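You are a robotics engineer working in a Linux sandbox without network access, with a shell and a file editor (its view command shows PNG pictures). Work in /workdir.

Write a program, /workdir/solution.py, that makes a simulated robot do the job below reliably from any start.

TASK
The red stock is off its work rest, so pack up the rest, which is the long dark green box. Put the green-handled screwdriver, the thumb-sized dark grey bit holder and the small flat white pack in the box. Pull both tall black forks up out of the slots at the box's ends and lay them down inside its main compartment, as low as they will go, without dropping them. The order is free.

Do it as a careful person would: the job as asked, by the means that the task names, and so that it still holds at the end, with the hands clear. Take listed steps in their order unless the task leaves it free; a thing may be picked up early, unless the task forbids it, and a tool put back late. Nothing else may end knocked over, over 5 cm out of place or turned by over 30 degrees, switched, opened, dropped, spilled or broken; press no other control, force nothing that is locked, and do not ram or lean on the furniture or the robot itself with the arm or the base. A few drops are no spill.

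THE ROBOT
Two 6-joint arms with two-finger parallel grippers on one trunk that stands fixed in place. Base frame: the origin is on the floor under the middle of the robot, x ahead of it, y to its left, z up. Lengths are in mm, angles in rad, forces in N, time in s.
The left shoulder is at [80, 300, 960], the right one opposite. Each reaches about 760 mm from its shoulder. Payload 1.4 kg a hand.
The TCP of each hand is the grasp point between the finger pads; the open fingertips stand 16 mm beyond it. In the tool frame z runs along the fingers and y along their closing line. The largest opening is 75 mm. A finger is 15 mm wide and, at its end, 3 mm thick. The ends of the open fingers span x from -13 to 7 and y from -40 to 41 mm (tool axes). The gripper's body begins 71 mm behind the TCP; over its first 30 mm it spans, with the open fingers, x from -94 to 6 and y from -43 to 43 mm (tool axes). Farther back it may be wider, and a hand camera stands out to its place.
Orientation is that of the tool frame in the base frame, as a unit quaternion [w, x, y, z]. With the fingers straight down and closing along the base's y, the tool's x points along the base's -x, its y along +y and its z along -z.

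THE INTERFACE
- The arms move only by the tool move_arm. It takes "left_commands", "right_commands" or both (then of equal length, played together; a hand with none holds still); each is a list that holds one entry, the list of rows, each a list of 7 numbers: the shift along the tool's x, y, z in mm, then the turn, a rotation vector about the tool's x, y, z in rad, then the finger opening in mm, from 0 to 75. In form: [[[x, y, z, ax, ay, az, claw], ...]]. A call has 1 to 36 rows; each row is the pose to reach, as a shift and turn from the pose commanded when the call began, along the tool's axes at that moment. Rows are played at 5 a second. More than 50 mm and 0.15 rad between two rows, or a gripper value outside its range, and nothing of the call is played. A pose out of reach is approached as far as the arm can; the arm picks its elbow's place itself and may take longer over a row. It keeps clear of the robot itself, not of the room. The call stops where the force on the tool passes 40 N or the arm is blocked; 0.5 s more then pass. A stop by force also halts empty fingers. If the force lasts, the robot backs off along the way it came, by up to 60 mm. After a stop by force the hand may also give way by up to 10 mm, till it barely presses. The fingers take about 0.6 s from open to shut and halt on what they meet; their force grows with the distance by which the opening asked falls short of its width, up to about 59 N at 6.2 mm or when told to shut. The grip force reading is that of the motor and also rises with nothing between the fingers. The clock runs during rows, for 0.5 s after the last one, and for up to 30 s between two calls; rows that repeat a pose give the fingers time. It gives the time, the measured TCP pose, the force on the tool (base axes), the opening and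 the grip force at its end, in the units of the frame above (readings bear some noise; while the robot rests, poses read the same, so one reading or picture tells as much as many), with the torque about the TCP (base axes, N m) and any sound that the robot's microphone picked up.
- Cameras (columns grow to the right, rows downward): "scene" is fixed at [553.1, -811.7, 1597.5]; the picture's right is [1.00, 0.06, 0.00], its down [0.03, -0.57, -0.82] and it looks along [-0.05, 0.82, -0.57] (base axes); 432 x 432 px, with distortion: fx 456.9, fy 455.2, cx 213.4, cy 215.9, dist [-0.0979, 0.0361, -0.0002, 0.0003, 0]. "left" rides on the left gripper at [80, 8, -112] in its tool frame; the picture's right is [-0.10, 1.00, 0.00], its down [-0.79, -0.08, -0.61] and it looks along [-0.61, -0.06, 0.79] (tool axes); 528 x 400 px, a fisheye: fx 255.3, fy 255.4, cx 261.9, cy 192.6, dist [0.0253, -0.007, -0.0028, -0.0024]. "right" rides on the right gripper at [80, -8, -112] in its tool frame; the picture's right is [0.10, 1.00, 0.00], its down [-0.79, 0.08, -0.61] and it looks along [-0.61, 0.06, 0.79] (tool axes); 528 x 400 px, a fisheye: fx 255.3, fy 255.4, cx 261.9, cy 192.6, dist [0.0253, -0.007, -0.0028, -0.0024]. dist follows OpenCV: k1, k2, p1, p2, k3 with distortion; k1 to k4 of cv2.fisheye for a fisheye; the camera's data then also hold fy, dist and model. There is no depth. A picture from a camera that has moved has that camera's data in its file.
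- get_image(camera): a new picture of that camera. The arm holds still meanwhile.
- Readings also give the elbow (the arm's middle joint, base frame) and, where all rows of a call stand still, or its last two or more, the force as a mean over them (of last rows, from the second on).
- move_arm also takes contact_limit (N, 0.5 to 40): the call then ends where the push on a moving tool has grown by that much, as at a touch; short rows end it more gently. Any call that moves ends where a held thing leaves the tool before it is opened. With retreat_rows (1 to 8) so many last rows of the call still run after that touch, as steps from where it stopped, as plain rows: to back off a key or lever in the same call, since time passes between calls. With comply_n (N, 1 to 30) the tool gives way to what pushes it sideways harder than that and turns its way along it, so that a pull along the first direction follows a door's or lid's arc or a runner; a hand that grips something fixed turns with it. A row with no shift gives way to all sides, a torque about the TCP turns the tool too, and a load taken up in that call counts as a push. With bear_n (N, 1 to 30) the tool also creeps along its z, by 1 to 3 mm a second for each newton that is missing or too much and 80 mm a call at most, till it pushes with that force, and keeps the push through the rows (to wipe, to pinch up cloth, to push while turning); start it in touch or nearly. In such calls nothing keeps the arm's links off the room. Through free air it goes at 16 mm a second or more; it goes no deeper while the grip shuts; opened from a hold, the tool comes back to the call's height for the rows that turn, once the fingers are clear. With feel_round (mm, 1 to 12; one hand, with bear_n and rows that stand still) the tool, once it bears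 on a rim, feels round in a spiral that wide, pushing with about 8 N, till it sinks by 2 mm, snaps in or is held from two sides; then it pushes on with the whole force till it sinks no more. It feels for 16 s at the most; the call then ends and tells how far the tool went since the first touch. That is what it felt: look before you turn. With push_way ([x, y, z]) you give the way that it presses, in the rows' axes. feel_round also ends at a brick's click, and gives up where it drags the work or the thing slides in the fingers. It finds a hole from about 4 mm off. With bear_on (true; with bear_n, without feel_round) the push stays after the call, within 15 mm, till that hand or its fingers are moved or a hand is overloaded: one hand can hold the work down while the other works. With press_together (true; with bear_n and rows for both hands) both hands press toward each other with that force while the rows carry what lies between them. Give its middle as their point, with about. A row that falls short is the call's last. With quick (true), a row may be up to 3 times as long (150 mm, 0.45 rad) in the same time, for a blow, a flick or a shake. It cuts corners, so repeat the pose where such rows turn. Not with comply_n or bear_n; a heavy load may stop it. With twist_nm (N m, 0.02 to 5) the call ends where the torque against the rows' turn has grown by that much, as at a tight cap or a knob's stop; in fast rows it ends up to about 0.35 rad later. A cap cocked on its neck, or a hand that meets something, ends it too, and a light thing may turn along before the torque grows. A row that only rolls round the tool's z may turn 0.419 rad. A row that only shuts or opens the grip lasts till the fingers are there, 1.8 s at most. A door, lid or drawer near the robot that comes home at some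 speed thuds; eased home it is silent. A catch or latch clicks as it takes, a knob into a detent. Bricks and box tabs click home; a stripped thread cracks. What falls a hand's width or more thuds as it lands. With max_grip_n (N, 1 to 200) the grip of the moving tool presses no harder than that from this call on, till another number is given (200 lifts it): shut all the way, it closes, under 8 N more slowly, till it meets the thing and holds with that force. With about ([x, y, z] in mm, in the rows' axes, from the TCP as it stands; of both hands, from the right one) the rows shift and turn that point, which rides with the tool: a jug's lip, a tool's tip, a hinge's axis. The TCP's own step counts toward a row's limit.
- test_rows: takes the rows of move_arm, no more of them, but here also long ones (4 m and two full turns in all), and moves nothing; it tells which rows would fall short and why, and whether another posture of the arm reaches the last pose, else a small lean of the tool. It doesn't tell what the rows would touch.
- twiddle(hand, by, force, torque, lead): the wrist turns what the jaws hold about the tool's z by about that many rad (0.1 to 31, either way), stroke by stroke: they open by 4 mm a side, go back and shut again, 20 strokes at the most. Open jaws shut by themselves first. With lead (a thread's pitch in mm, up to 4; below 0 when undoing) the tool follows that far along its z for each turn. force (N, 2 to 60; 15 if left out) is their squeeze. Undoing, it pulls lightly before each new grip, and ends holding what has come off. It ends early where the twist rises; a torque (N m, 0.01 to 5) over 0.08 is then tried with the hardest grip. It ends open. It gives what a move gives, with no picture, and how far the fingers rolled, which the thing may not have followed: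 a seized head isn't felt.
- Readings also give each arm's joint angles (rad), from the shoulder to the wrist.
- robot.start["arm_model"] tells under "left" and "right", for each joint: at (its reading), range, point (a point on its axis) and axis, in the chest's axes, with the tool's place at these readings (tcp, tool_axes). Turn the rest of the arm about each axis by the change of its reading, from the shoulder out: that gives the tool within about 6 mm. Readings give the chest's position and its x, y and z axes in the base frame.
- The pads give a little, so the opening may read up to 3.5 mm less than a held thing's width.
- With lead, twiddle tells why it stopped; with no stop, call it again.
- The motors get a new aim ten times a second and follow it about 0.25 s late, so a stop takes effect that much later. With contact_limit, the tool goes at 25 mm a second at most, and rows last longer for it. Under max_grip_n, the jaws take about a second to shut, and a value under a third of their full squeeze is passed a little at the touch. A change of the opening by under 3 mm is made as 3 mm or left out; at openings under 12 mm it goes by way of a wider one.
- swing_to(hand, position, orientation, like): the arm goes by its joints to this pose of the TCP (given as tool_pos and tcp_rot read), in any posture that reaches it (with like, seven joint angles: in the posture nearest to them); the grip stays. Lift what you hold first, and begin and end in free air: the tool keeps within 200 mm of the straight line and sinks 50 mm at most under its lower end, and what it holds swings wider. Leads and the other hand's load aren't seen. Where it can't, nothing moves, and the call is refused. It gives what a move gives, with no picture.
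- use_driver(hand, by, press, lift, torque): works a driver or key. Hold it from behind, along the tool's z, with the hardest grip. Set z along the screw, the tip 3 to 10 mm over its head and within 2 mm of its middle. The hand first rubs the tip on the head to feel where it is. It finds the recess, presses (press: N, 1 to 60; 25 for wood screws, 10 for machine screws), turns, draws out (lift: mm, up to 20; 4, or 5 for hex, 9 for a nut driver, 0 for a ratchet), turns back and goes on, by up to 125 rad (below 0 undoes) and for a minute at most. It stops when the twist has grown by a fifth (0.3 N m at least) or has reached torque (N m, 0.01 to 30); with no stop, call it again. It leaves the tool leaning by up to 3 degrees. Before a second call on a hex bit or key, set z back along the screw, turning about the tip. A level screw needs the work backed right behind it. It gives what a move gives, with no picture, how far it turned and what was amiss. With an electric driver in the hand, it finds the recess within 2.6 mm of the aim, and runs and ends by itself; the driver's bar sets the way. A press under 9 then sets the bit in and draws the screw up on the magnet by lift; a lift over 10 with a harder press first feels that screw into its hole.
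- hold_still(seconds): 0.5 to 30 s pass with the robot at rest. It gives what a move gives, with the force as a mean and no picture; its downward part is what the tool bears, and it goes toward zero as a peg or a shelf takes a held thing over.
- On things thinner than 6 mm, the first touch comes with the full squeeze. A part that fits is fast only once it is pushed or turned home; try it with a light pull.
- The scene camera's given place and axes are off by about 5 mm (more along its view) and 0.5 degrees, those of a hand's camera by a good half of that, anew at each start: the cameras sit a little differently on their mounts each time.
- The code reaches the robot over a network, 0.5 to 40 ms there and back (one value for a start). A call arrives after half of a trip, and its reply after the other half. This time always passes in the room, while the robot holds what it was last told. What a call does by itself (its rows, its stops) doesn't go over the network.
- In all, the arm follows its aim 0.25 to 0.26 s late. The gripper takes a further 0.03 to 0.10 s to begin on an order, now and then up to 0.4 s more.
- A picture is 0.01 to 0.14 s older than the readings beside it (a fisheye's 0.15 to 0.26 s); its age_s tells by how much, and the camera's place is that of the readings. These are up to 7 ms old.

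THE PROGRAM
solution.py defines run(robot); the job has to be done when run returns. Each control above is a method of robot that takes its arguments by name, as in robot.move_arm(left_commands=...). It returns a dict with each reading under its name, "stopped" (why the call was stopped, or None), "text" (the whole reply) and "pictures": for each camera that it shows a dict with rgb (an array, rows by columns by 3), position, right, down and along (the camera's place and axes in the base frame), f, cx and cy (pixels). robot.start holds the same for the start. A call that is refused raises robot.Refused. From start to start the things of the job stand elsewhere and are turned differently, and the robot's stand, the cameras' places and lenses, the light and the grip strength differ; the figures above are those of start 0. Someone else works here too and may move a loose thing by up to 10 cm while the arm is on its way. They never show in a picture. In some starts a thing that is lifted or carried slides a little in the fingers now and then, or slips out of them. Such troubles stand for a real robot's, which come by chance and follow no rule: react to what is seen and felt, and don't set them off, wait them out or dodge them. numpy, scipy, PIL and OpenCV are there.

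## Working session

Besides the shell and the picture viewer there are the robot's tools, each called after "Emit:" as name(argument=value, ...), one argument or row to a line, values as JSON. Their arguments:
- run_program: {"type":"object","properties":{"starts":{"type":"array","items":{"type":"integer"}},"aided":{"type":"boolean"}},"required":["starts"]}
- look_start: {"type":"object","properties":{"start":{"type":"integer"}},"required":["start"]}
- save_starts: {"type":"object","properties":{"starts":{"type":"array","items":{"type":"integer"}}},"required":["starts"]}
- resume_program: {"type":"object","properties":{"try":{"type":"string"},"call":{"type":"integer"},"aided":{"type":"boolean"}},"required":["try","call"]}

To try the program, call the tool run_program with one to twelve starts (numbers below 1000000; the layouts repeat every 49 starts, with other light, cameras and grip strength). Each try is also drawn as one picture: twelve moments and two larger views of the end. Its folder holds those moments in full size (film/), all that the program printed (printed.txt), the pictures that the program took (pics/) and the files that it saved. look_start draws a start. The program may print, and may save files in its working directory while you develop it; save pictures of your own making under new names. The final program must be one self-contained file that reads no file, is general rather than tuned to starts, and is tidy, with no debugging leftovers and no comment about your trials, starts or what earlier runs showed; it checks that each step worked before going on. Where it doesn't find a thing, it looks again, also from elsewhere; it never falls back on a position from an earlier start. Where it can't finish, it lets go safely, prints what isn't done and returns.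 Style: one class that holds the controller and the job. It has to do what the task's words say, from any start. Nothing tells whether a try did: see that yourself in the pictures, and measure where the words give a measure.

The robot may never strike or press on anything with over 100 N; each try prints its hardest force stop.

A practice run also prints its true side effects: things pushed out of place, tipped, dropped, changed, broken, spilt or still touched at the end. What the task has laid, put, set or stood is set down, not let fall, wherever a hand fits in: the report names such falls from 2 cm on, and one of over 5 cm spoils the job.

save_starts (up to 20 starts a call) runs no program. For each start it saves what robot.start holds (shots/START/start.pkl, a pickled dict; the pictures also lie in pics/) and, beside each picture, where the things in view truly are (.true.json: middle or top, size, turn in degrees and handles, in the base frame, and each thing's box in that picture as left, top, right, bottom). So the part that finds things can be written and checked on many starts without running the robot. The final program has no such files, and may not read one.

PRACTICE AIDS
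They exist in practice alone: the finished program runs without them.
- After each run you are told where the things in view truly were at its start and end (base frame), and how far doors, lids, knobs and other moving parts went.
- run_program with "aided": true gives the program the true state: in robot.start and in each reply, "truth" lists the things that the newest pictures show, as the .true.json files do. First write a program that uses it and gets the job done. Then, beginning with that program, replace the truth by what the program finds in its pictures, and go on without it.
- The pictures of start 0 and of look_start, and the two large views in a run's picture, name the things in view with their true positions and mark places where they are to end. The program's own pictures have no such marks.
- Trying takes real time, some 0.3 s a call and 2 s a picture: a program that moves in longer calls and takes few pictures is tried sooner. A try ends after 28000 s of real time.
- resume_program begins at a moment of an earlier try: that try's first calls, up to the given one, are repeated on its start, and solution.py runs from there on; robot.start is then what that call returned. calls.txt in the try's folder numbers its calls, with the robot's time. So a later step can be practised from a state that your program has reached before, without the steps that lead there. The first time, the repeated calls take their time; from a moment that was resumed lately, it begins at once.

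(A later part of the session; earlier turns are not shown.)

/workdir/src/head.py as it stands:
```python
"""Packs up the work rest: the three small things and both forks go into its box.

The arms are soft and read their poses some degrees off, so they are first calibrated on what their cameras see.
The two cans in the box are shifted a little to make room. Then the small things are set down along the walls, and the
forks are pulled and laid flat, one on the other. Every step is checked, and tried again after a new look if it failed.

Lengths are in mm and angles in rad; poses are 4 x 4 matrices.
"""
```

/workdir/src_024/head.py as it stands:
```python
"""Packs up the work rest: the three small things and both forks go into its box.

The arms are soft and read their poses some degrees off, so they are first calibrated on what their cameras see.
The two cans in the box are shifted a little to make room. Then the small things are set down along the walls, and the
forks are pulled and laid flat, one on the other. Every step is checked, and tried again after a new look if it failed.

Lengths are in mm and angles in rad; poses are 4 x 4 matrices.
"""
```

View /workdir/runs/025_start993/film.png

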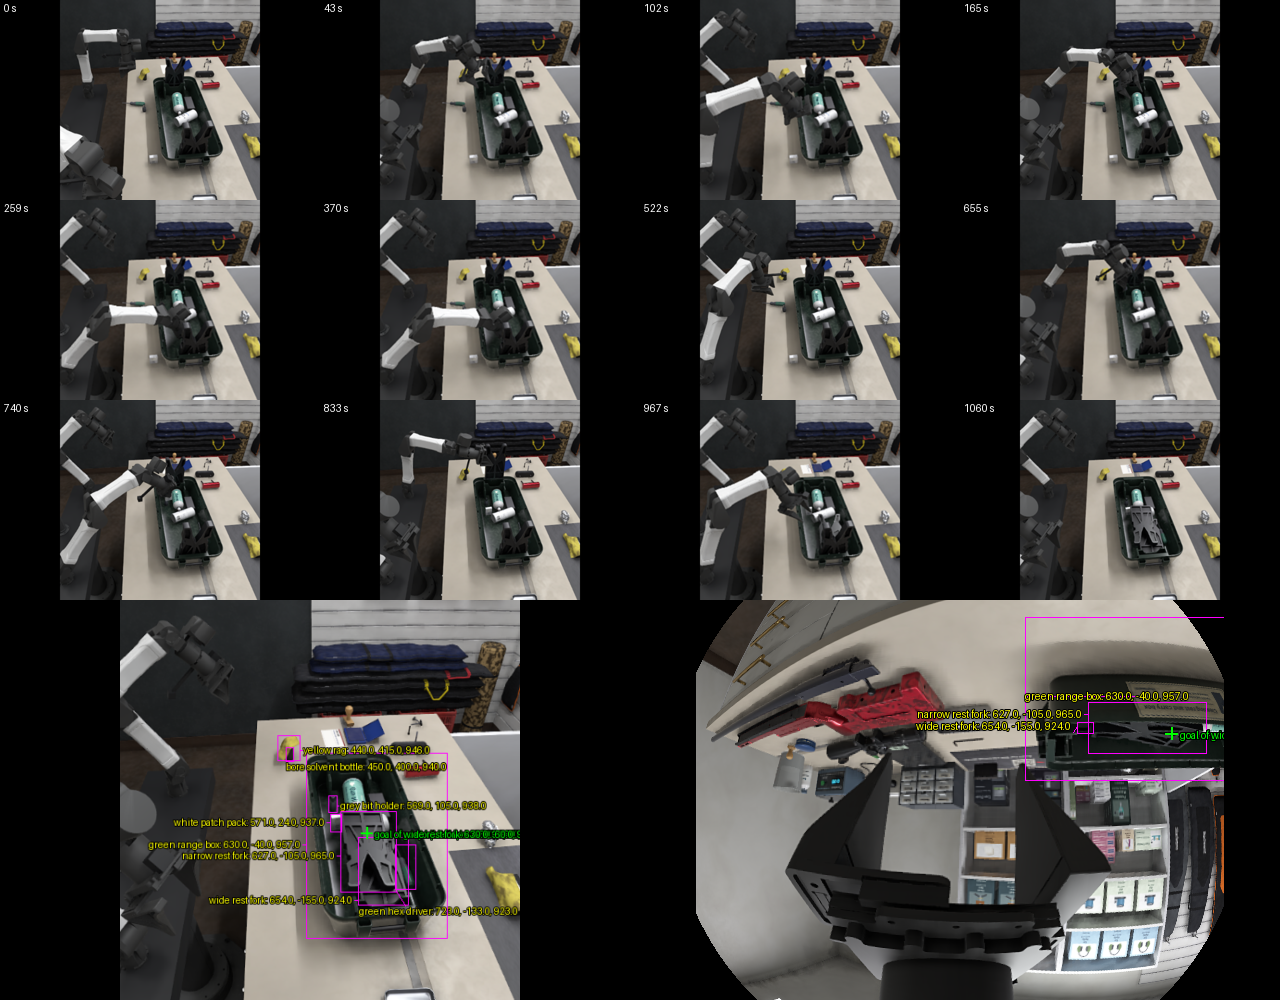

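View /workdir/runs/025_start1000/film.png

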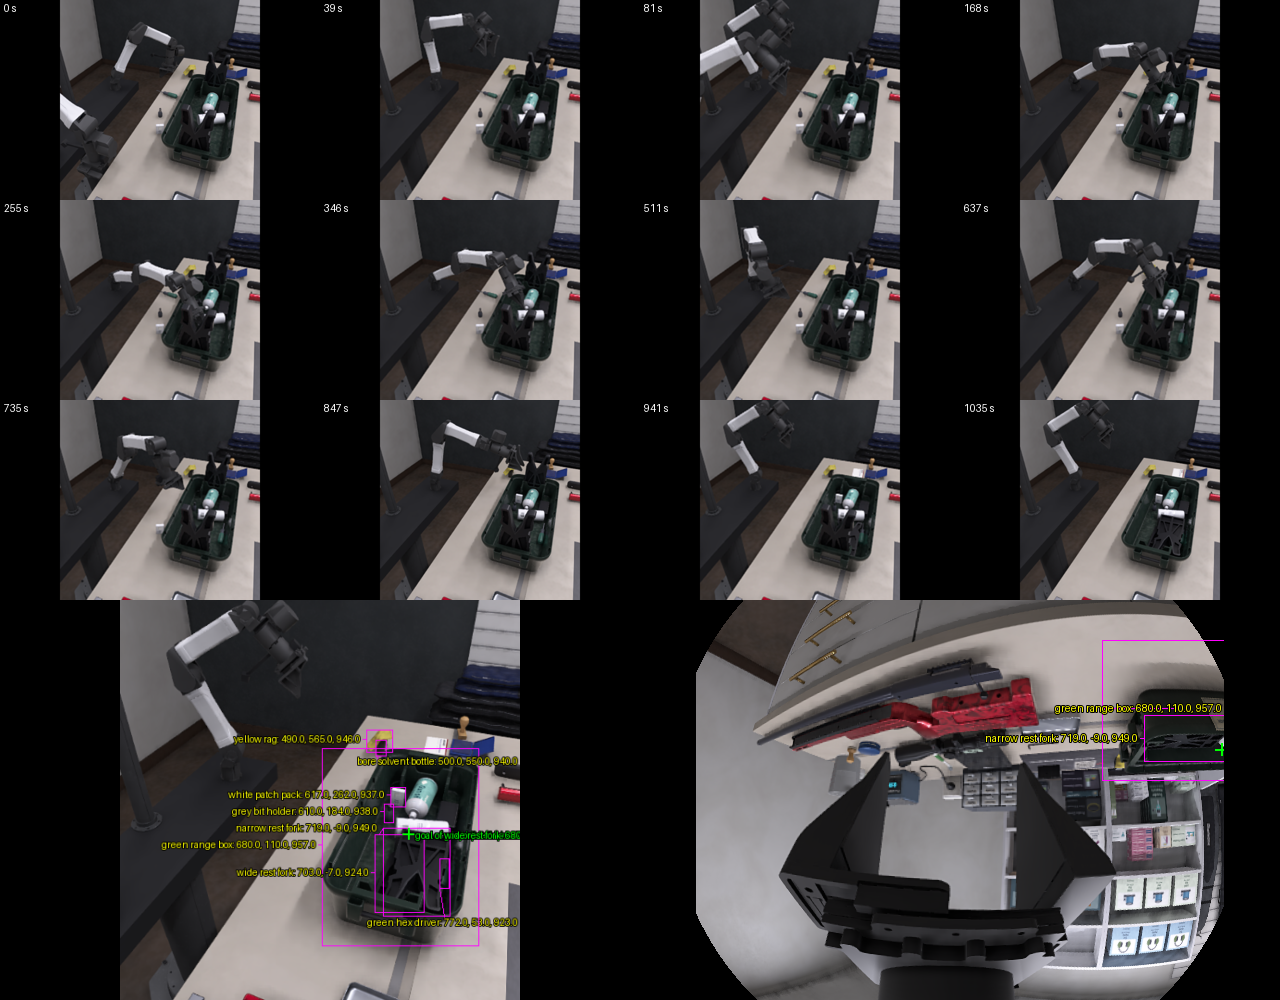

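View /workdir/runs/025_start1003/film.png

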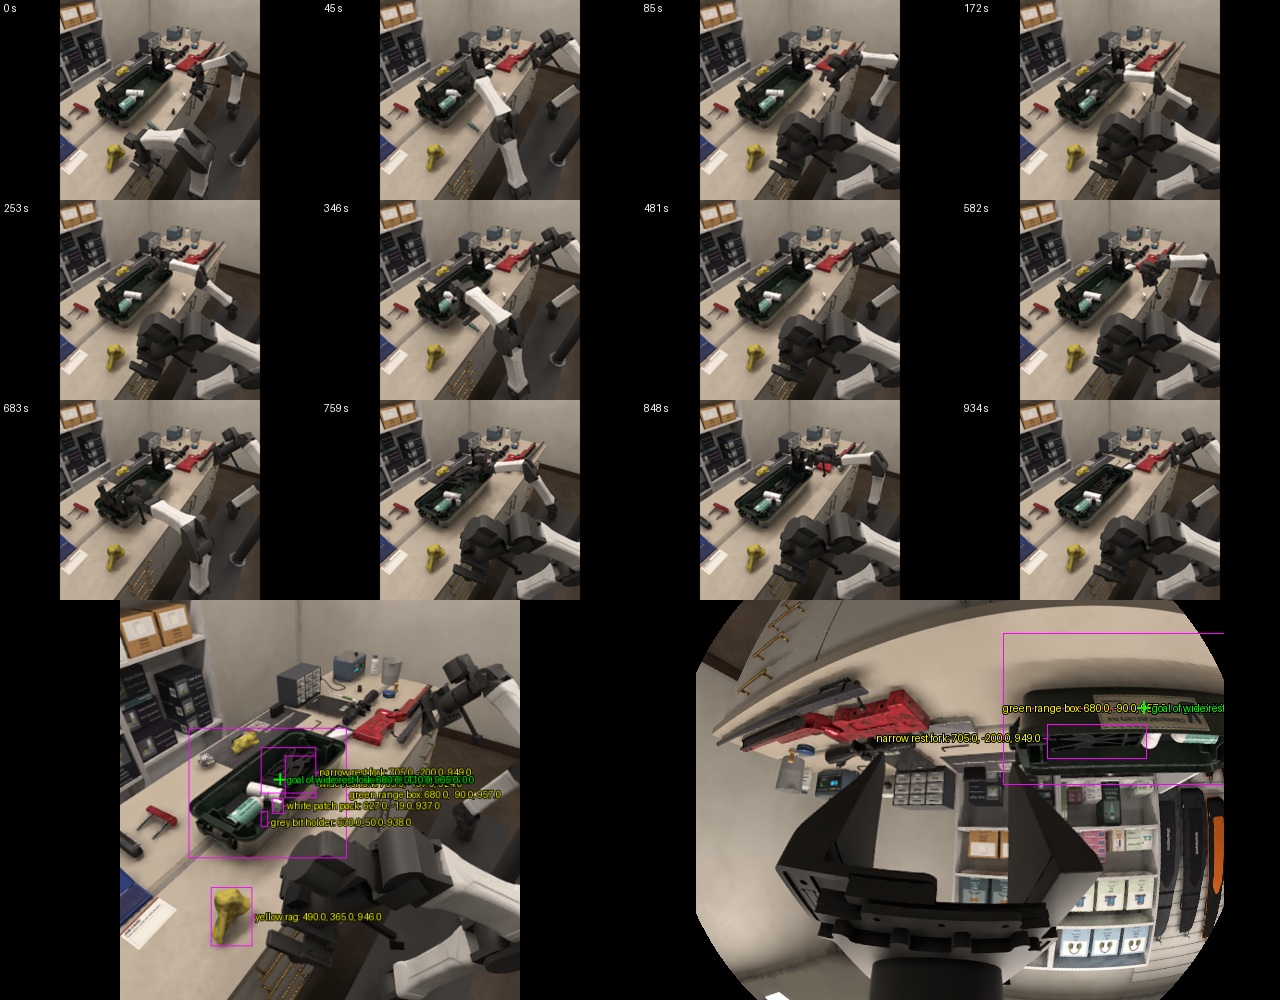

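```bash
cd /workdir; ls runs/025_start993/pics | tail -30; ls runs/025_start993/film; cat build.sh; cat dev/exp6.py; wc -l src/*.py
```

```text
479_right.json
479_right.png
480_scene.json
480_scene.png
496_right.json
496_right.png
497_scene.json
497_scene.png
500_right.json
500_right.png
501_scene.json
501_scene.png
530_right.json
530_right.png
535_right.json
535_right.png
536_scene.json
536_scene.png
551_right.json
551_right.png
552_scene.json
552_scene.png
555_right.json
555_right.png
556_scene.json
556_scene.png
576_right.json
576_right.png
580_right.json
580_right.png
00_0s.png
01_43s.png
02_102s.png
03_165s.png
04_259s.png
05_370s.png
06_522s.png
07_655s.png
08_740s.png
09_833s.png
10_967s.png
11_1060s.png
#!/bin/bash
# ./build.sh [dev/expN.py]: without an argument builds the final program (logging lines stripped)
cd /workdir
cat src/{base,model,edges,ctrl,see,hands,cans,forks,items,job}.py > dev/lib.py
cat src/head.py dev/lib.py src/run.py | grep -v -E '^ *(self\.(note|where|peek)\(|def (note|where|peek)\()' | python3 -c "
import sys,re
s=sys.stdin.read(); sys.stdout.write(re.sub(r'\n\n\n+(?= )','\n\n',s))" > dev/final.py
if [ -n "$1" ]; then cat dev/lib.py dev/debug.py $1 > solution.py; else cp dev/final.py solution.py; fi


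RESUME, SKIP = [], 0


def run(robot):
    p = Debug(robot)
    try:
        if robot.start['time'] > 1:
            p.restore(SKIP)
            p.survey = lambda: None
        p.run()
    except Exception:
        print(traceback.format_exc()[-700:])
    builtins.print('tops', [(p.truth(n) or {}).get('foot_top_z') for n in ('wide rest', 'narrow rest')], '%.0f s real' % (time.time() - p.clock))
    p.dump()
  153 src/base.py
   99 src/cans.py
  267 src/ctrl.py
  212 src/edges.py
  197 src/forks.py
   80 src/hands.py
    8 src/head.py
   99 src/items.py
   82 src/job.py
  143 src/model.py
    4 src/run.py
  292 src/see.py
 1636 total
```

```bash
cd /workdir; cat src/forks.py
```

```text
    # The forks

    def resting_places(self, name, way):
        """The lowest poses in the box's empty half, from the near wall to the far one, in which a fork lies with its
        prongs toward `way` times y; and for each a cost for the height that is likely if it lands a little off."""
        shape, walls = SHAPES[name], distance_field(BOX_HEIGHTS)
        ground, _ = height_map({thing: shift(*GIVE.get(thing, [0])) @ pose for thing, pose in self.packed.items()})
        points = np.r_[shape['outer'], shape['inner']] - [0, 0, FORK_MIDDLE]
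        points = points[way * points[:, 1] > 0]
        roll, pitch = np.mgrid[-20:21:2, -18:18.1:1.5].reshape(2, -1) * DEG
        flat = turn('x', -way * np.pi / 2)
        tilts = turn('x', pitch) @ turn('y', roll) @ flat
        rises = np.float32(apply(tilts, points)[..., 2])
        spots = np.stack(np.mgrid[-5:53:CELL, -145:-55:CELL], -1)
        found = {}
        for yaw in np.arange(-12, 13, 3) * DEG:
            under = np.float32(ground[cells(spots[:, :, None] + apply(turn('z', yaw) @ flat, points)[:, :2])])
            heights = np.array([(under - rise).max(-1) for rise in rises])
            tilt, height = heights.argmin(0), heights.min(0)
            costs = np.sqrt(ndimage.gaussian_filter((height + rises.max(1)[tilt] / 2) ** 2, 1.4)) + 20 * abs(yaw)
            for i in range(2, len(spots) - 2, 2):
                j = costs[i].argmin()
                pose = shift(*spots[i, j], height[i, j]) @ turn('z', yaw) @ tilts[tilt[i, j]] @ shift(z=-FORK_MIDDLE)
                swept = apply(shift(z=8) @ tilted(pose, way, np.arange(0, 40, 12) * DEG), shape['outer'])
                cost = costs[i, j] + 2 * max(3 - field_distance(walls, swept).min(), 0)
                if cost < found.get(i, (np.inf,))[0]:
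                    found[i] = cost, pose
        return [np.array([found[i][k] for i in sorted(found)]) for k in (1, 0)]

    def grasp_fitness(self, hand, name, grasps):
        """Whether the pads lie well on a fork, near its middle, the palm clears it, and it can be pulled like that."""
        shape = SHAPES[name]
        pads = apply(grasps, [[-3, 0, 10], [-3, 0, -5]])[:, :, None, ::2]
        inset, inner = (norm(pads - shape[part][:, ::2]).min(-1) for part in ('outer', 'inner'))
        value = 2 * np.minimum((inset * np.sign(9 - inner)).min(1) - 12, 0)
        value += 4 * np.minimum(-70 - apply(grasps, PALM)[..., 0].max(1), 0) - abs(grasps[:, 2, 3] - FORK_MIDDLE) / 30
        if name in self.standing and hand == PULLS[name]:
            taking = self.box @ self.standing[name] @ grasps
            stages = np.array([taking @ shift(z=-40), taking, shift(z=PULL) @ taking])
            value += fitness(*self.room(hand, stages, 60.0, skip=[name])).min(0)
        return value

    def plan_release(self, hand, name, places, grasp=None):
        """Chooses one of the places, the grasp unless it is given, and the way to lay a fork down.

        No hand fits over a flat fork that far out. So its far edge is set down first; then the jaws open and
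        the near edge rides down the lower finger, which goes as deep as the wall allows."""
        rests, costs = places
        way, half = np.sign(rests[0, 1, 2]), np.array(FORKS[name], float)
        flank = half[:half[:, 1].argmax() + 1]

        def poses(X):
            which, up, out, dip, first, last = X[:, :6].T
            rest = self.box @ shift(y=4 * self.snags[name]) @ rests[which.astype(int)]
            held = edge_grasp(up, out, dip) if grasp is None else grasp + 0 * rest
            touch = tilted(rest, way, first) @ held
            crossing = held[:, 2, 3] - (held[:, 0, 3] + 54) * held[:, 2, 2] / held[:, 0, 2]
            edge = shift(-np.interp(crossing, flank[:, 1], flank[:, 0]), way * FORK_THICK / 2, crossing)
            free = from_twist(np.c_[0 * X[:, :3], X[:, 6:]]) @ touch
            free[:, :3, 3] = (tilted(rest, way, last) @ edge)[:, :3, 3]
            return held, touch, free @ shift(3, -way * 37.5, -16)

        def score(X):
            held, touch, free = poses(X)
            stages = np.array([shift(z=20) @ touch, touch, between(touch, free, 3)[1], free, free @ shift(z=-15)])
            openings = np.array([25, 25, 50, 75, 75])[:, None]
            value = fitness(*self.room(hand, stages, openings, skip=[name])).min(0)
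            value += self.grasp_fitness(hand, name, held) if grasp is None else 0
            first, last = X[:, 4:6].T / DEG
            value -= first / 10 + last + 1.5 * np.maximum(last - 12, 0) + 3 * norm(X[:, 6:])
            return value - 2 * costs[X[:, 0].astype(int)]

        low = [0, 40, 22, -30 * DEG, 15 * DEG, 4 * DEG] + [-0.4] * 3
        high = [len(rests) - 0.01, 160, 42, 45 * DEG, 65 * DEG, 50 * DEG] + [0.4] * 3
        X, value = search(score, low, high, 240, 36)
        held, touch, free = (T[0] for T in poses(X[None]))
        self.note('release', name, hand, way, value, X * np.r_[1, 1, 1, [1 / DEG] * 6], apply(rests[int(X[0])], [[0, 0, 100]]))
        return {'rest': rests[int(X[0])], 'grasp': held, 'touch': touch, 'free': free, 'value': value}

    def in_slot(self, name):
        """Whether a fork shows in its slot."""
        self.standing[name], y = SLOTS[name], SLOTS[name][1, 3]
        edges = moved(SLOTS[name], SHAPES[name]['edges'])
        view = self.vantage(PULLS[name], (-240, y, 180), (0, y, 190))
        _, share = self.fit([view], self.box, edges[edges[:, 0, 2] > RIM], (3, 3, 2, 0, 0, 0.005))
        self.note('back in slot', share)
        return share > 0.25

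    def pull(self, hand, name, grasp):
        """Takes a fork by its near edge and draws it straight up out of its slot."""
        def locate(views):
            self.check_box(views)
            box, _ = self.fit(views, self.box, self.rest_edges(), (3, 3, 2, 0, 0, 0.005))
            self.note('slot', _, to_twist(inv(self.box) @ box))
            return box @ self.standing[name]

        self.take(hand, name, self.box @ self.standing[name], grasp, 60.0, locate)
        start = self.pose(hand)
        for _ in range(20):
            risen = self.pose(hand)[2, 3] - start[2, 3]
            if risen > PULL - 6:
                del self.standing[name]
                return
            self.follow(hand, [shift(z=min(risen + 14, PULL)) @ start])
        raise RuntimeError('it does not come out of its slot')

    def locate_held(self, hand, views):
        """Measures how a fork sits in the fingers, and tells how far that is from what was thought."""
        name, grasp = self.held[hand]
        edges = moved(inv(grasp), SHAPES[name]['edges'])
        pose, _ = self.fit(views, self.pose(hand), edges, (4, 1, 4, 0.01, 0.1, 0.01))
        self.note('held', _, to_twist(inv(self.pose(hand)) @ pose) * np.r_[1, 1, 1, [1 / DEG] * 3])
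        self.held[hand] = name, grasp @ inv(pose) @ self.pose(hand)
        return self.miss(hand, pose)

    def hand_over(self, giver, grasp):
        """Passes a fork to the other hand, which takes it by its other edge."""
        taker, (name, given) = OTHER[giver], self.held[giver]
        flip = turn('z', np.pi)

        def poses(X):
            return (self.box @ shift(*X[:, :3].T) @ turn('z', X[:, 3] - SIDE[giver] * np.pi / 2) @ turn('y', X[:, 4])
                    @ turn('x', X[:, 5]) @ shift(z=-FORK_MIDDLE))

        def score(X):
            value, arms = -norm(X[:, :3] - [-40, 0, 150]) / 20, []
            for hand, T, load in ((giver, poses(X) @ given, self.load(giver)), (taker, poses(X) @ flip @ grasp, None)):
                clear, slack = self.room(hand, np.array([T, T @ shift(z=-60)]), 75.0, load)
                value += fitness(clear - 25, slack - 8).min(0)
                arms.append(self.balls(hand, ik(SIDE[hand], T)))
            apart = norm(arms[0][:, :, None] - arms[1][:, None]) - BALLS[:, 4] - BALLS[:, 4:]
            return value + np.minimum(apart.min((1, 2)) - 40, 0)

        X, _ = search(score, (-260, -250, 130, -1, -1, -2), (40, 250, 350, 1, 1, 2), 240, 30)
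        self.note('hand over', _, X * np.r_[1, 1, 1, [1 / DEG] * 3])
        meeting = poses(X[None])[0] @ given
        self.go(giver, meeting)
        self.settle(giver, meeting, 4)
        pose = self.pose(giver) @ inv(given) @ flip
        self.blocks[name] = bounds(name, pose)

        def locate(views):
            seen, _ = self.fit(views[:1], pose, SHAPES[name]['edges'], (4, 4, 4, 0.02, 0.02, 0.02))
            self.note('offered', _, to_twist(inv(pose) @ seen) * np.r_[1, 1, 1, [1 / DEG] * 3])
            return seen

        self.take(taker, name, pose, grasp, 75.0, locate)
        del self.held[giver]
        for hand in (taker, giver):
            self.play(hand, self.pose(hand)[None])
        self.grip(giver, 75)
        self.follow(giver, self.pose(giver) @ shift(z=[-20, -40, -60, -80]), give_up=40)
        self.blocks[name] = bounds(name, self.pose(taker) @ inv(grasp))
        self.park(giver)
        del self.blocks[name]

    def pack_fork(self, name):
        ways = [self.resting_places(name, way) for way in (1, -1)]
        ways = [places for places in ways if places[1].min() < min(costs.min() for _, costs in ways) + 20]

        def best(hand, grasp=None):
            plans = [self.plan_release(hand, name, places, grasp) for places in ways]
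            return max(plans, key=lambda plan: plan['value'])

        if name not in self.standing and not self.holder(name):
            raise RuntimeError('it has fallen where it cannot be taken up')
        hand, hopeless = self.holder(name) or PULLS[name], -400
        other = best(OTHER[hand])
        if name in self.standing:
            self.park(OTHER[hand])
            plan = best(hand)
            grasp = plan['grasp']
            if max(plan['value'], other['value']) < hopeless:
                raise RuntimeError('no hand can lay it in the box')
            if plan['value'] < other['value'] - 14:
                X, _ = search(lambda X: self.grasp_fitness(hand, name, edge_grasp(*X.T)), (60, 30, 0), (160, 42, 0.6))
                grasp = edge_grasp(*X)
            self.pull(hand, name, grasp)
        self.locate_held(hand, [self.look(hand), self.look('scene')])
        plan = best(hand, self.held[hand][1])
        if plan['value'] < other['value'] - 22:
            self.hand_over(hand, other['grasp'])
            hand = OTHER[hand]
            self.locate_held(hand, [self.look(hand), self.look('scene')])
            plan = best(hand, self.held[hand][1])
        if plan['value'] < hopeless:
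            raise RuntimeError('no hand can lay it in the box')
        self.lower(hand, plan['touch'], 22)
        self.where('fork')
        del self.held[hand]
        self.follow(hand, between(self.pose(hand), plan['free'], 7)[1:], 75, give_up=25)
        self.settle(hand, plan['free'], 4)
        self.follow(hand, plan['free'] @ shift(z=[-8, -16]))
        self.packed[name] = plan['rest']
        self.map_box()
        self.withdraw(hand)
```

```bash
cd /workdir; cat src/ctrl.py src/hands.py
```

```text
# Likely errors: of the joint readings and of a camera on its mount, and the joints' play from move to move.
ERROR = np.r_[np.array([1.5, 1.5, 1.5, 3, 3, 4]) * DEG, 2.5, 2.5, 3.5, 0.005, 0.005, 0.005]
CAMERAS = {'left': ERROR, 'right': ERROR, 'scene': 2 * ERROR}
PLAY = np.array([0.15, 0.1, 0.1, 0.15, 0.15, 0.15]) * DEG
FRICTION = np.array([0.15, 0.45, 0.28, 0.25, 0.22, 0.27]) * DEG
GRAZE = 7.5  # bench and floor count as this much lower, since a fingertip may graze them
STIFFNESS = np.array([80, 80, 80, 10, 10, 10]) * 1000.0


def sag(q):
    """How far the shoulder gives beyond its reading under the arm's weight."""
    reach = UPPER * np.sin(q[..., 1]) + FORE * np.sin(q[..., 1] + q[..., 2] - BEND)
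    return (reach[..., None] - 300) * [0, 0.0015 * DEG, 0, 0, 0, 0]


class Packer:
    """Calibrates the arms on what the hands see, then packs the rest."""

    def __init__(self, robot):
        self.robot, self.state = robot, robot.start
        self.error = {camera: np.zeros(12) for camera in CAMERAS}
        self.lag = {hand: np.zeros(6) for hand in SIDE}  # how far friction makes each joint trail its command
        self.lead = {hand: np.zeros(6) for hand in SIDE}  # how far each is commanded ahead to bear the load
        self.opening = {hand: 75.0 for hand in SIDE}
        self.held = {}  # by hand: the name of what it holds and the tool's pose in that thing's frame
        self.box = self.site = np.eye(4)  # where the box is, and where it was at first
        self.standing = dict(SLOTS)  # the forks still in their slots, in the box frame
        self.blocks = {}  # other obstacles by name: pose and half sizes
        self.lying = {}  # the small things that were seen on the bench
        self.packed = {}  # the things that lie in the box, in its frame
        self.kept = {}  # where the cans lay in it at first
        self.fallen = {}  # where things were when they slipped out of the fingers, in its frame
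        self.snags = Counter()  # how often each thing was held back on its way down
        self.sweeps = -1
        self.map_box()

    def note(self, *a): pass
    def peek(self, *a): pass
    def where(self, *a): pass

    # Moving

    def call(self, name, **arguments):
        reply = getattr(self.robot, name)(**arguments)
        if 'time' in reply:
            self.state = reply
        return reply

    def reading(self, hand):
        return np.array(self.state[hand + '_joint angles'])[JOINTS]

    def joints(self, hand):
        q = self.reading(hand)
        return q + sag(q) + self.error[hand][:6]

    def pose(self, hand):
        return fk(SIDE[hand], self.joints(hand))

    def width(self, hand):
        return self.state[hand + '_grip_width']

    def load(self, hand):
        """Points of the held thing in the tool frame."""
        if hand not in self.held:
            return np.zeros((0, 3))
        name, grasp = self.held[hand]
        return apply(inv(grasp), SHAPES[name]['outer'])

    def droop(self, hand, q):
        """How far the joints give under the weight of a held fork."""
        name, grasp = self.held.get(hand, (None, None))
        if name not in FORKS:
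            return 0 * q
        middle = apply(inv(grasp), [[0, 0, FORK_MIDDLE]])
        up, down = (apply(fk(SIDE[hand], q[:, None] + step * np.eye(6)), middle)[..., 0, 2] for step in (0.005, -0.005))
        return FORK_WEIGHT * 100 * (up - down) / STIFFNESS

    def play(self, hand, path, opening=None, pace=30.0):
        """Follows true tool poses at `pace` mm a row, easing in and out. Tells whether it ran to the end."""
        side = SIDE[hand]
        path = np.concatenate([self.pose(hand)[None], path])
        steps = to_twist(inv(path[:-1]) @ path[1:])
        lengths = np.maximum(norm(steps[:, :3]), 300 * norm(steps[:, 3:]))
        marks = np.r_[0, np.cumsum(lengths + 1e-6)]
        count = int(np.ceil(1.4 * marks[-1] / pace))
        t = np.minimum(np.arange(count + 2) / count, 1)
        t -= 0.3 * np.sin(2 * np.pi * t) / (2 * np.pi)
        at = np.minimum(np.interp(t * marks[-1], marks, np.arange(len(marks))), len(steps) - 1e-9)
        q = ik(side, path[at.astype(int)] @ from_twist(steps[at.astype(int)] * (at % 1)[:, None]))
        if self.slack(hand, q).min() < min(self.slack(hand, q[0]), 0) - 8:
            raise RuntimeError(f'the {hand} arm does not reach that far')
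        leads = self.droop(hand, q)
        leads += (1 - t[:, None]) * (self.lead[hand] - leads[0])
        q = q - sag(q) - self.error[hand][:6]
        lags = [self.lag[hand]]
        for step in np.diff(q, axis=0):
            lags.append(np.clip(lags[-1] + step, -FRICTION, FRICTION))
        poses = fk(side, q + lags + leads)
        openings = self.opening[hand] + t * (0 if opening is None else opening - self.opening[hand])
        for part in np.array_split(np.arange(1, len(t)), (len(t) + 34) // 36):
            rows = np.c_[to_twist(inv(poses[part[0] - 1]) @ poses[part]), openings[part].clip(0, 75)]
            reply = self.call('move_arm', **{hand + '_commands': [rows.tolist()]})
            last = part[-1]
            self.lag[hand] = np.clip(q[last] + lags[last] - self.reading(hand), -FRICTION, FRICTION)
            self.lead[hand], self.opening[hand] = leads[last], openings[last]
            if reply['stopped'] or 'out of reach' in reply['text']:
                self.call('hold_still', seconds=1.0)
                return False
        return True

    def miss(self, hand, target):
        """How far the tool is from a pose; a degree counts as a millimetre."""
        return norm(to_twist(inv(self.pose(hand)) @ target) / [1, 1, 1, DEG, DEG, DEG])

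    def follow(self, hand, path, opening=None, pace=8.0, give_up=14.0):
        """Goes through poses one by one, each from where the soft joints have got to, unless it is held back."""
        openings = np.linspace(self.opening[hand], self.opening[hand] if opening is None else opening, len(path) + 1)
        for T, opening in zip(path, openings[1:]):
            self.play(hand, T[None], opening, pace)
            self.check_hold(hand)
            if self.settle(hand, T, give_up, 1) > give_up:
                return False
        return True

    def settle(self, hand, target, within=2.5, tries=3):
        """Corrects what friction has left, asking less from try to try, and tells what remains."""
        for k in range(tries):
            if self.miss(hand, target) > within + k:
                self.play(hand, between(self.pose(hand), target, 4)[2:3], pace=8)
        return self.miss(hand, target)

    def grip(self, hand, opening, **limits):
        self.opening[hand] = min(float(opening), 75.0)
        self.call('move_arm', **{hand + '_commands': [[[0.0] * 6 + [self.opening[hand]]] * 3]}, **limits)
        return self.width(hand)

    def go(self, hand, target, room=20.0, pace=40.0):
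        """Goes round all obstacles to a pose in free air."""
        for _ in range(3):
            way = self.route(hand, self.joints(hand), ik(SIDE[hand], target), room)
            if way is None:
                self.withdraw(hand)
                continue
            arrived = self.play(hand, fk(SIDE[hand], way), pace=pace)
            self.check_hold(hand)
            if arrived:
                return
        raise RuntimeError(f'the {hand} arm does not get through')

    def check_hold(self, hand):
        if hand in self.held and self.width(hand) < 4:
            name, grasp = self.held.pop(hand)
            self.fallen[name] = inv(self.box) @ self.pose(hand) @ inv(grasp)
            if name in FORKS:
                self.standing[name] = SLOTS[name]  # until it is seen not to have dropped back
            raise RuntimeError('it slipped out of the fingers')

    def park(self, hand):
        if abs(self.joints(hand) - PARKED).max() > 0.2:
            self.go(hand, fk(SIDE[hand], PARKED))

    # Keeping clear

    def map_box(self, without=None):
        self.ground, undersides = height_map({name: pose for name, pose in self.packed.items() if name != without})
        self.field = distance_field(self.ground - GRAZE * (self.ground == FLOOR), undersides)

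    def distance(self, points, skip=()):
        """How far points are from the bench and from all obstacles but those named."""
        above = points[..., 2] - self.box[2, 3] + GRAZE
        d = np.minimum(field_distance(self.field, apply(inv(self.box), points)), above)
        forks = {name: bounds(name, self.box @ pose) for name, pose in self.standing.items()}
        for name, block in {**forks, **self.blocks}.items():
            if name not in skip:
                d = np.minimum(d, block_distance(*block, points))
        return d

    def balls(self, hand, q):
        """Middles of the balls that cover the arm, the wrist and the camera."""
        frames = np.stack(links(SIDE[hand], q), -3)[..., BALLS[:, 0].astype(int), :, :]
        return apply(frames, BALLS[:, None, 1:4])[..., 0, :]

    def slack(self, hand, q):
        """Degrees that the tightest joint has left; an almost straight elbow counts as its limit."""
        q = q - self.error[hand][:6]
        left = np.minimum(q - RANGE[:, 0], RANGE[:, 1] - q)
        return np.minimum(left.min(-1), q[..., 2] - BEND - 14 * DEG) / DEG

    def room(self, hand, T, opening, load=None, skip=()):
        """Clearance of the arm, and of its load, at tool poses, and the slack of its joints."""
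        q = ik(SIDE[hand], T)
        points = np.concatenate(hand_parts(opening) + ([] if load is None else [load]), -2)
        d = np.concatenate([self.distance(apply(T, points), skip),
                            self.distance(self.balls(hand, q), skip) - BALLS[:, 4]], -1)
        return d.min(-1) + np.minimum(d, 0).sum(-1), self.slack(hand, q)

    def way_out(self, hand, start, opening, least=5):
        """Tool poses from a tight place into free air; each step is chosen for the room that lies ahead."""
        path, load, ahead = [start], self.load(hand), np.array([0.5, 1, 2, 3])[:, None, None]

        def steps(X):
            return np.concatenate([12 * unit(X[..., :3]), X[..., 3:]], -1)

        def score(X):
            clear, slack = self.room(hand, path[-1] @ from_twist(ahead * steps(X)), opening, load, ['strip'])
            up_and_back = unit(X[:, :3]) @ (path[-1][2, :3] - [0, 0, 1])
            return ((np.minimum(slack - 5, 0) - 10 * np.exp(-clear / 10)).sum(0) + 2 * up_and_back
                    - 10 * norm(X[:, 3:]))

        def free(T):
            lowest = apply(inv(self.box) @ T, np.r_[[[0, 0, 16]], load])[:, 2].min()
            return self.room(hand, T, opening, load)[0] > 22 and (lowest > RIM or len(path) > 10)

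        while len(path) <= least or not free(path[-1]):
            if len(path) > 25:
                raise RuntimeError(f'there is no free way for the {hand} hand')
            limit = np.repeat([1, 0.06], 3)
            path.append(path[-1] @ from_twist(steps(search(score, -limit, limit, 48, 7)[0])))

    def route(self, hand, start, goal, room):
        """Joint angles along a short way that keeps clear of the things and of the robot itself, or None."""
        others = self.balls(OTHER[hand], self.joints(OTHER[hand]))
        own, load = BALLS[:, 0] < 2, self.load(hand)
        opening = self.width(hand)

        def clearance(q):
            T, balls = fk(SIDE[hand], q), self.balls(hand, q)
            outer = np.concatenate([apply(T, np.r_[PALM[::6], [[0, 0, 16]], load[::3]]), balls[:, BALLS[:, 0] == 3]], 1)
            to_own = norm(outer[:, :, None] - balls[:, None, own]) - BALLS[own, 4]
            to_other = norm(outer[:, :, None] - others) - BALLS[:, 4] - 40
            return np.min([self.room(hand, T, opening, load)[0], to_own.min((1, 2)), to_other.min((1, 2)),
                           outer[..., 0].min(1) - 120], 0)

        def length(a, b):
            return norm((b - a) * [450, 450, 400, 250, 200, 120])

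        ends = clearance(np.array([start, goal])) - 2

        def leg(a, b):
            return np.linspace(a, b, int(length(a, b) / 12) + 2)[1:]

        def free(q):
            need = np.minimum(room, np.minimum(ends[0] + 0.15 * length(q, start), ends[1] + 0.15 * length(q, goal)))
            return all((clearance(q[k]) >= need[k]).all() for k in (slice(None, None, 5), slice(None)))

        if free(leg(start, goal)):
            return leg(start, goal)
        vias = start + CHANCE.uniform(-0.2, 1.2, (1500, 1)) * (goal - start)
        detours = CHANCE.normal([0, -0.5, 0, 0, 0, 0], [0.4, 0.4, 0.5, 0.5, 0.3, 0.5], (1500, 6))
        vias += CHANCE.random((1500, 1)) * detours
        vias = vias[self.slack(hand, vias) > 4]
        vias = vias[clearance(vias) > room]
        trees = [[start]], [[goal]]  # chains of vias that can be reached from either end
        for via in vias[np.argsort(length(start, vias) + length(vias, goal))]:
            for tree in trees:
                for chain in (tree[0], min(tree, key=lambda chain: length(chain[-1], via))):
                    if free(leg(chain[-1], via)):
                        tree.append(chain + [via])
                        break
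            out, back = (tree[-1] for tree in trees)
            if out[-1] is back[-1]:
                chain = out + back[-2::-1]
                return np.concatenate([leg(a, b) for a, b in zip(chain, chain[1:])])
        return None

    # Taking and putting

    def holder(self, name):
        return next((hand for hand, (thing, _) in self.held.items() if thing == name), None)

    def approach(self, hand, target, opening):
        """Goes to where the way into a tight place begins, and gives that way."""
        way = self.way_out(hand, target, opening)[::-1]
        self.go(hand, way[0])
        return way

    def withdraw(self, hand, least=4):
        self.follow(hand, self.way_out(hand, self.pose(hand), self.width(hand), least)[1:], give_up=40)

    def take(self, hand, name, pose, grasp, opening, locate):
        """Closes a hand on a thing, after a last look at it from close by."""
        self.grip(hand, opening)
        way = self.approach(hand, pose @ grasp, opening)
        views = [self.look(hand), self.look('scene')]
        self.check_box(views[1:], 10)
        seen = locate(views)
        way = seen @ inv(pose) @ way
        if norm((way[-1] - pose @ grasp)[:3, 3]) > 12:
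            raise RuntimeError('it is no longer where it was')
        if not self.follow(hand, way[1:]) or self.settle(hand, way[-1], tries=5) > 7:
            raise RuntimeError('the hand does not get to it')
        width = self.grip(hand, 0, max_grip_n=200 if name in FORKS else 30)
        if not -6 < width - np.ptp(SHAPES[name]['outer'] @ grasp[:3, 1]) < 3:
            self.grip(hand, opening)
            raise RuntimeError('the fingers did not close on it')
        self.held[hand] = name, grasp
        self.fallen.pop(name, None)

    def lower(self, hand, target, within):
        """Brings a held thing down into the box, once it is seen that the box is still there."""
        name, way = self.held[hand][0], self.approach(hand, target, self.width(hand))
        views = [self.look(hand), self.look('scene')]
        self.check_hold(hand)
        self.check_box(views)
        if name in FORKS and self.locate_held(hand, views) > 8:
            raise RuntimeError('it has slid in the fingers')
        self.follow(hand, way[1:])
        miss = self.settle(hand, way[-1])
        self.check_hold(hand)
        self.note('lowered', miss)
        if miss > within + 8 * self.snags[name]:
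            self.snags[name] += 1
            raise RuntimeError('something is in the way in the box')

    def release(self, hand, opening):
        """Eases the grip, so that the thing settles between the fingers, then opens. Tells where the thing is."""
        pose = self.pose(hand) @ inv(self.held.pop(hand)[1])
        self.follow(hand, self.pose(hand)[None], self.width(hand) + 4)
        self.grip(hand, opening)
        return pose

    def set_aside(self, name):
        """Puts what could not be packed down on a free part of the bench, as flat as the hand allows."""
        hand = self.holder(name)
        load, opening = self.load(hand), self.width(hand) + 20

        def poses(X):
            T = self.site @ shift(*X[:, :2].T) @ turn('z', X[:, 2]) @ turn('y', X[:, 3]) @ DOWN @ turn('z', X[:, 4])
            return shift(z=self.box[2, 3] - apply(T, load)[..., 2].min(1)) @ T

        def score(X):
            points = apply(poses(X), load)
            to_edge = apply(inv(self.site), points)[..., 0] - STRIP[..., 0].min()
            clear = np.minimum(self.distance(points + [0, 0, 20], ['strip']) - 10, to_edge).min(1)
            return (fitness(*self.room(hand, poses(X), opening, skip=['strip'])) + fitness(clear, 9)
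                    - points[..., 2].max(1) + self.box[2, 3])

        X, _ = search(score, (-330, -300, -1.5, -1.5, -2), (-150, 200, 1.5, 0.3, 2), 240, 30)
        self.note('aside', _, X)
        way = self.approach(hand, poses(X[None])[0], opening)
        self.follow(hand, way[1:])
        self.settle(hand, way[-1])
        self.blocks[name] = bounds(name, self.release(hand, opening))
        self.withdraw(hand)
```

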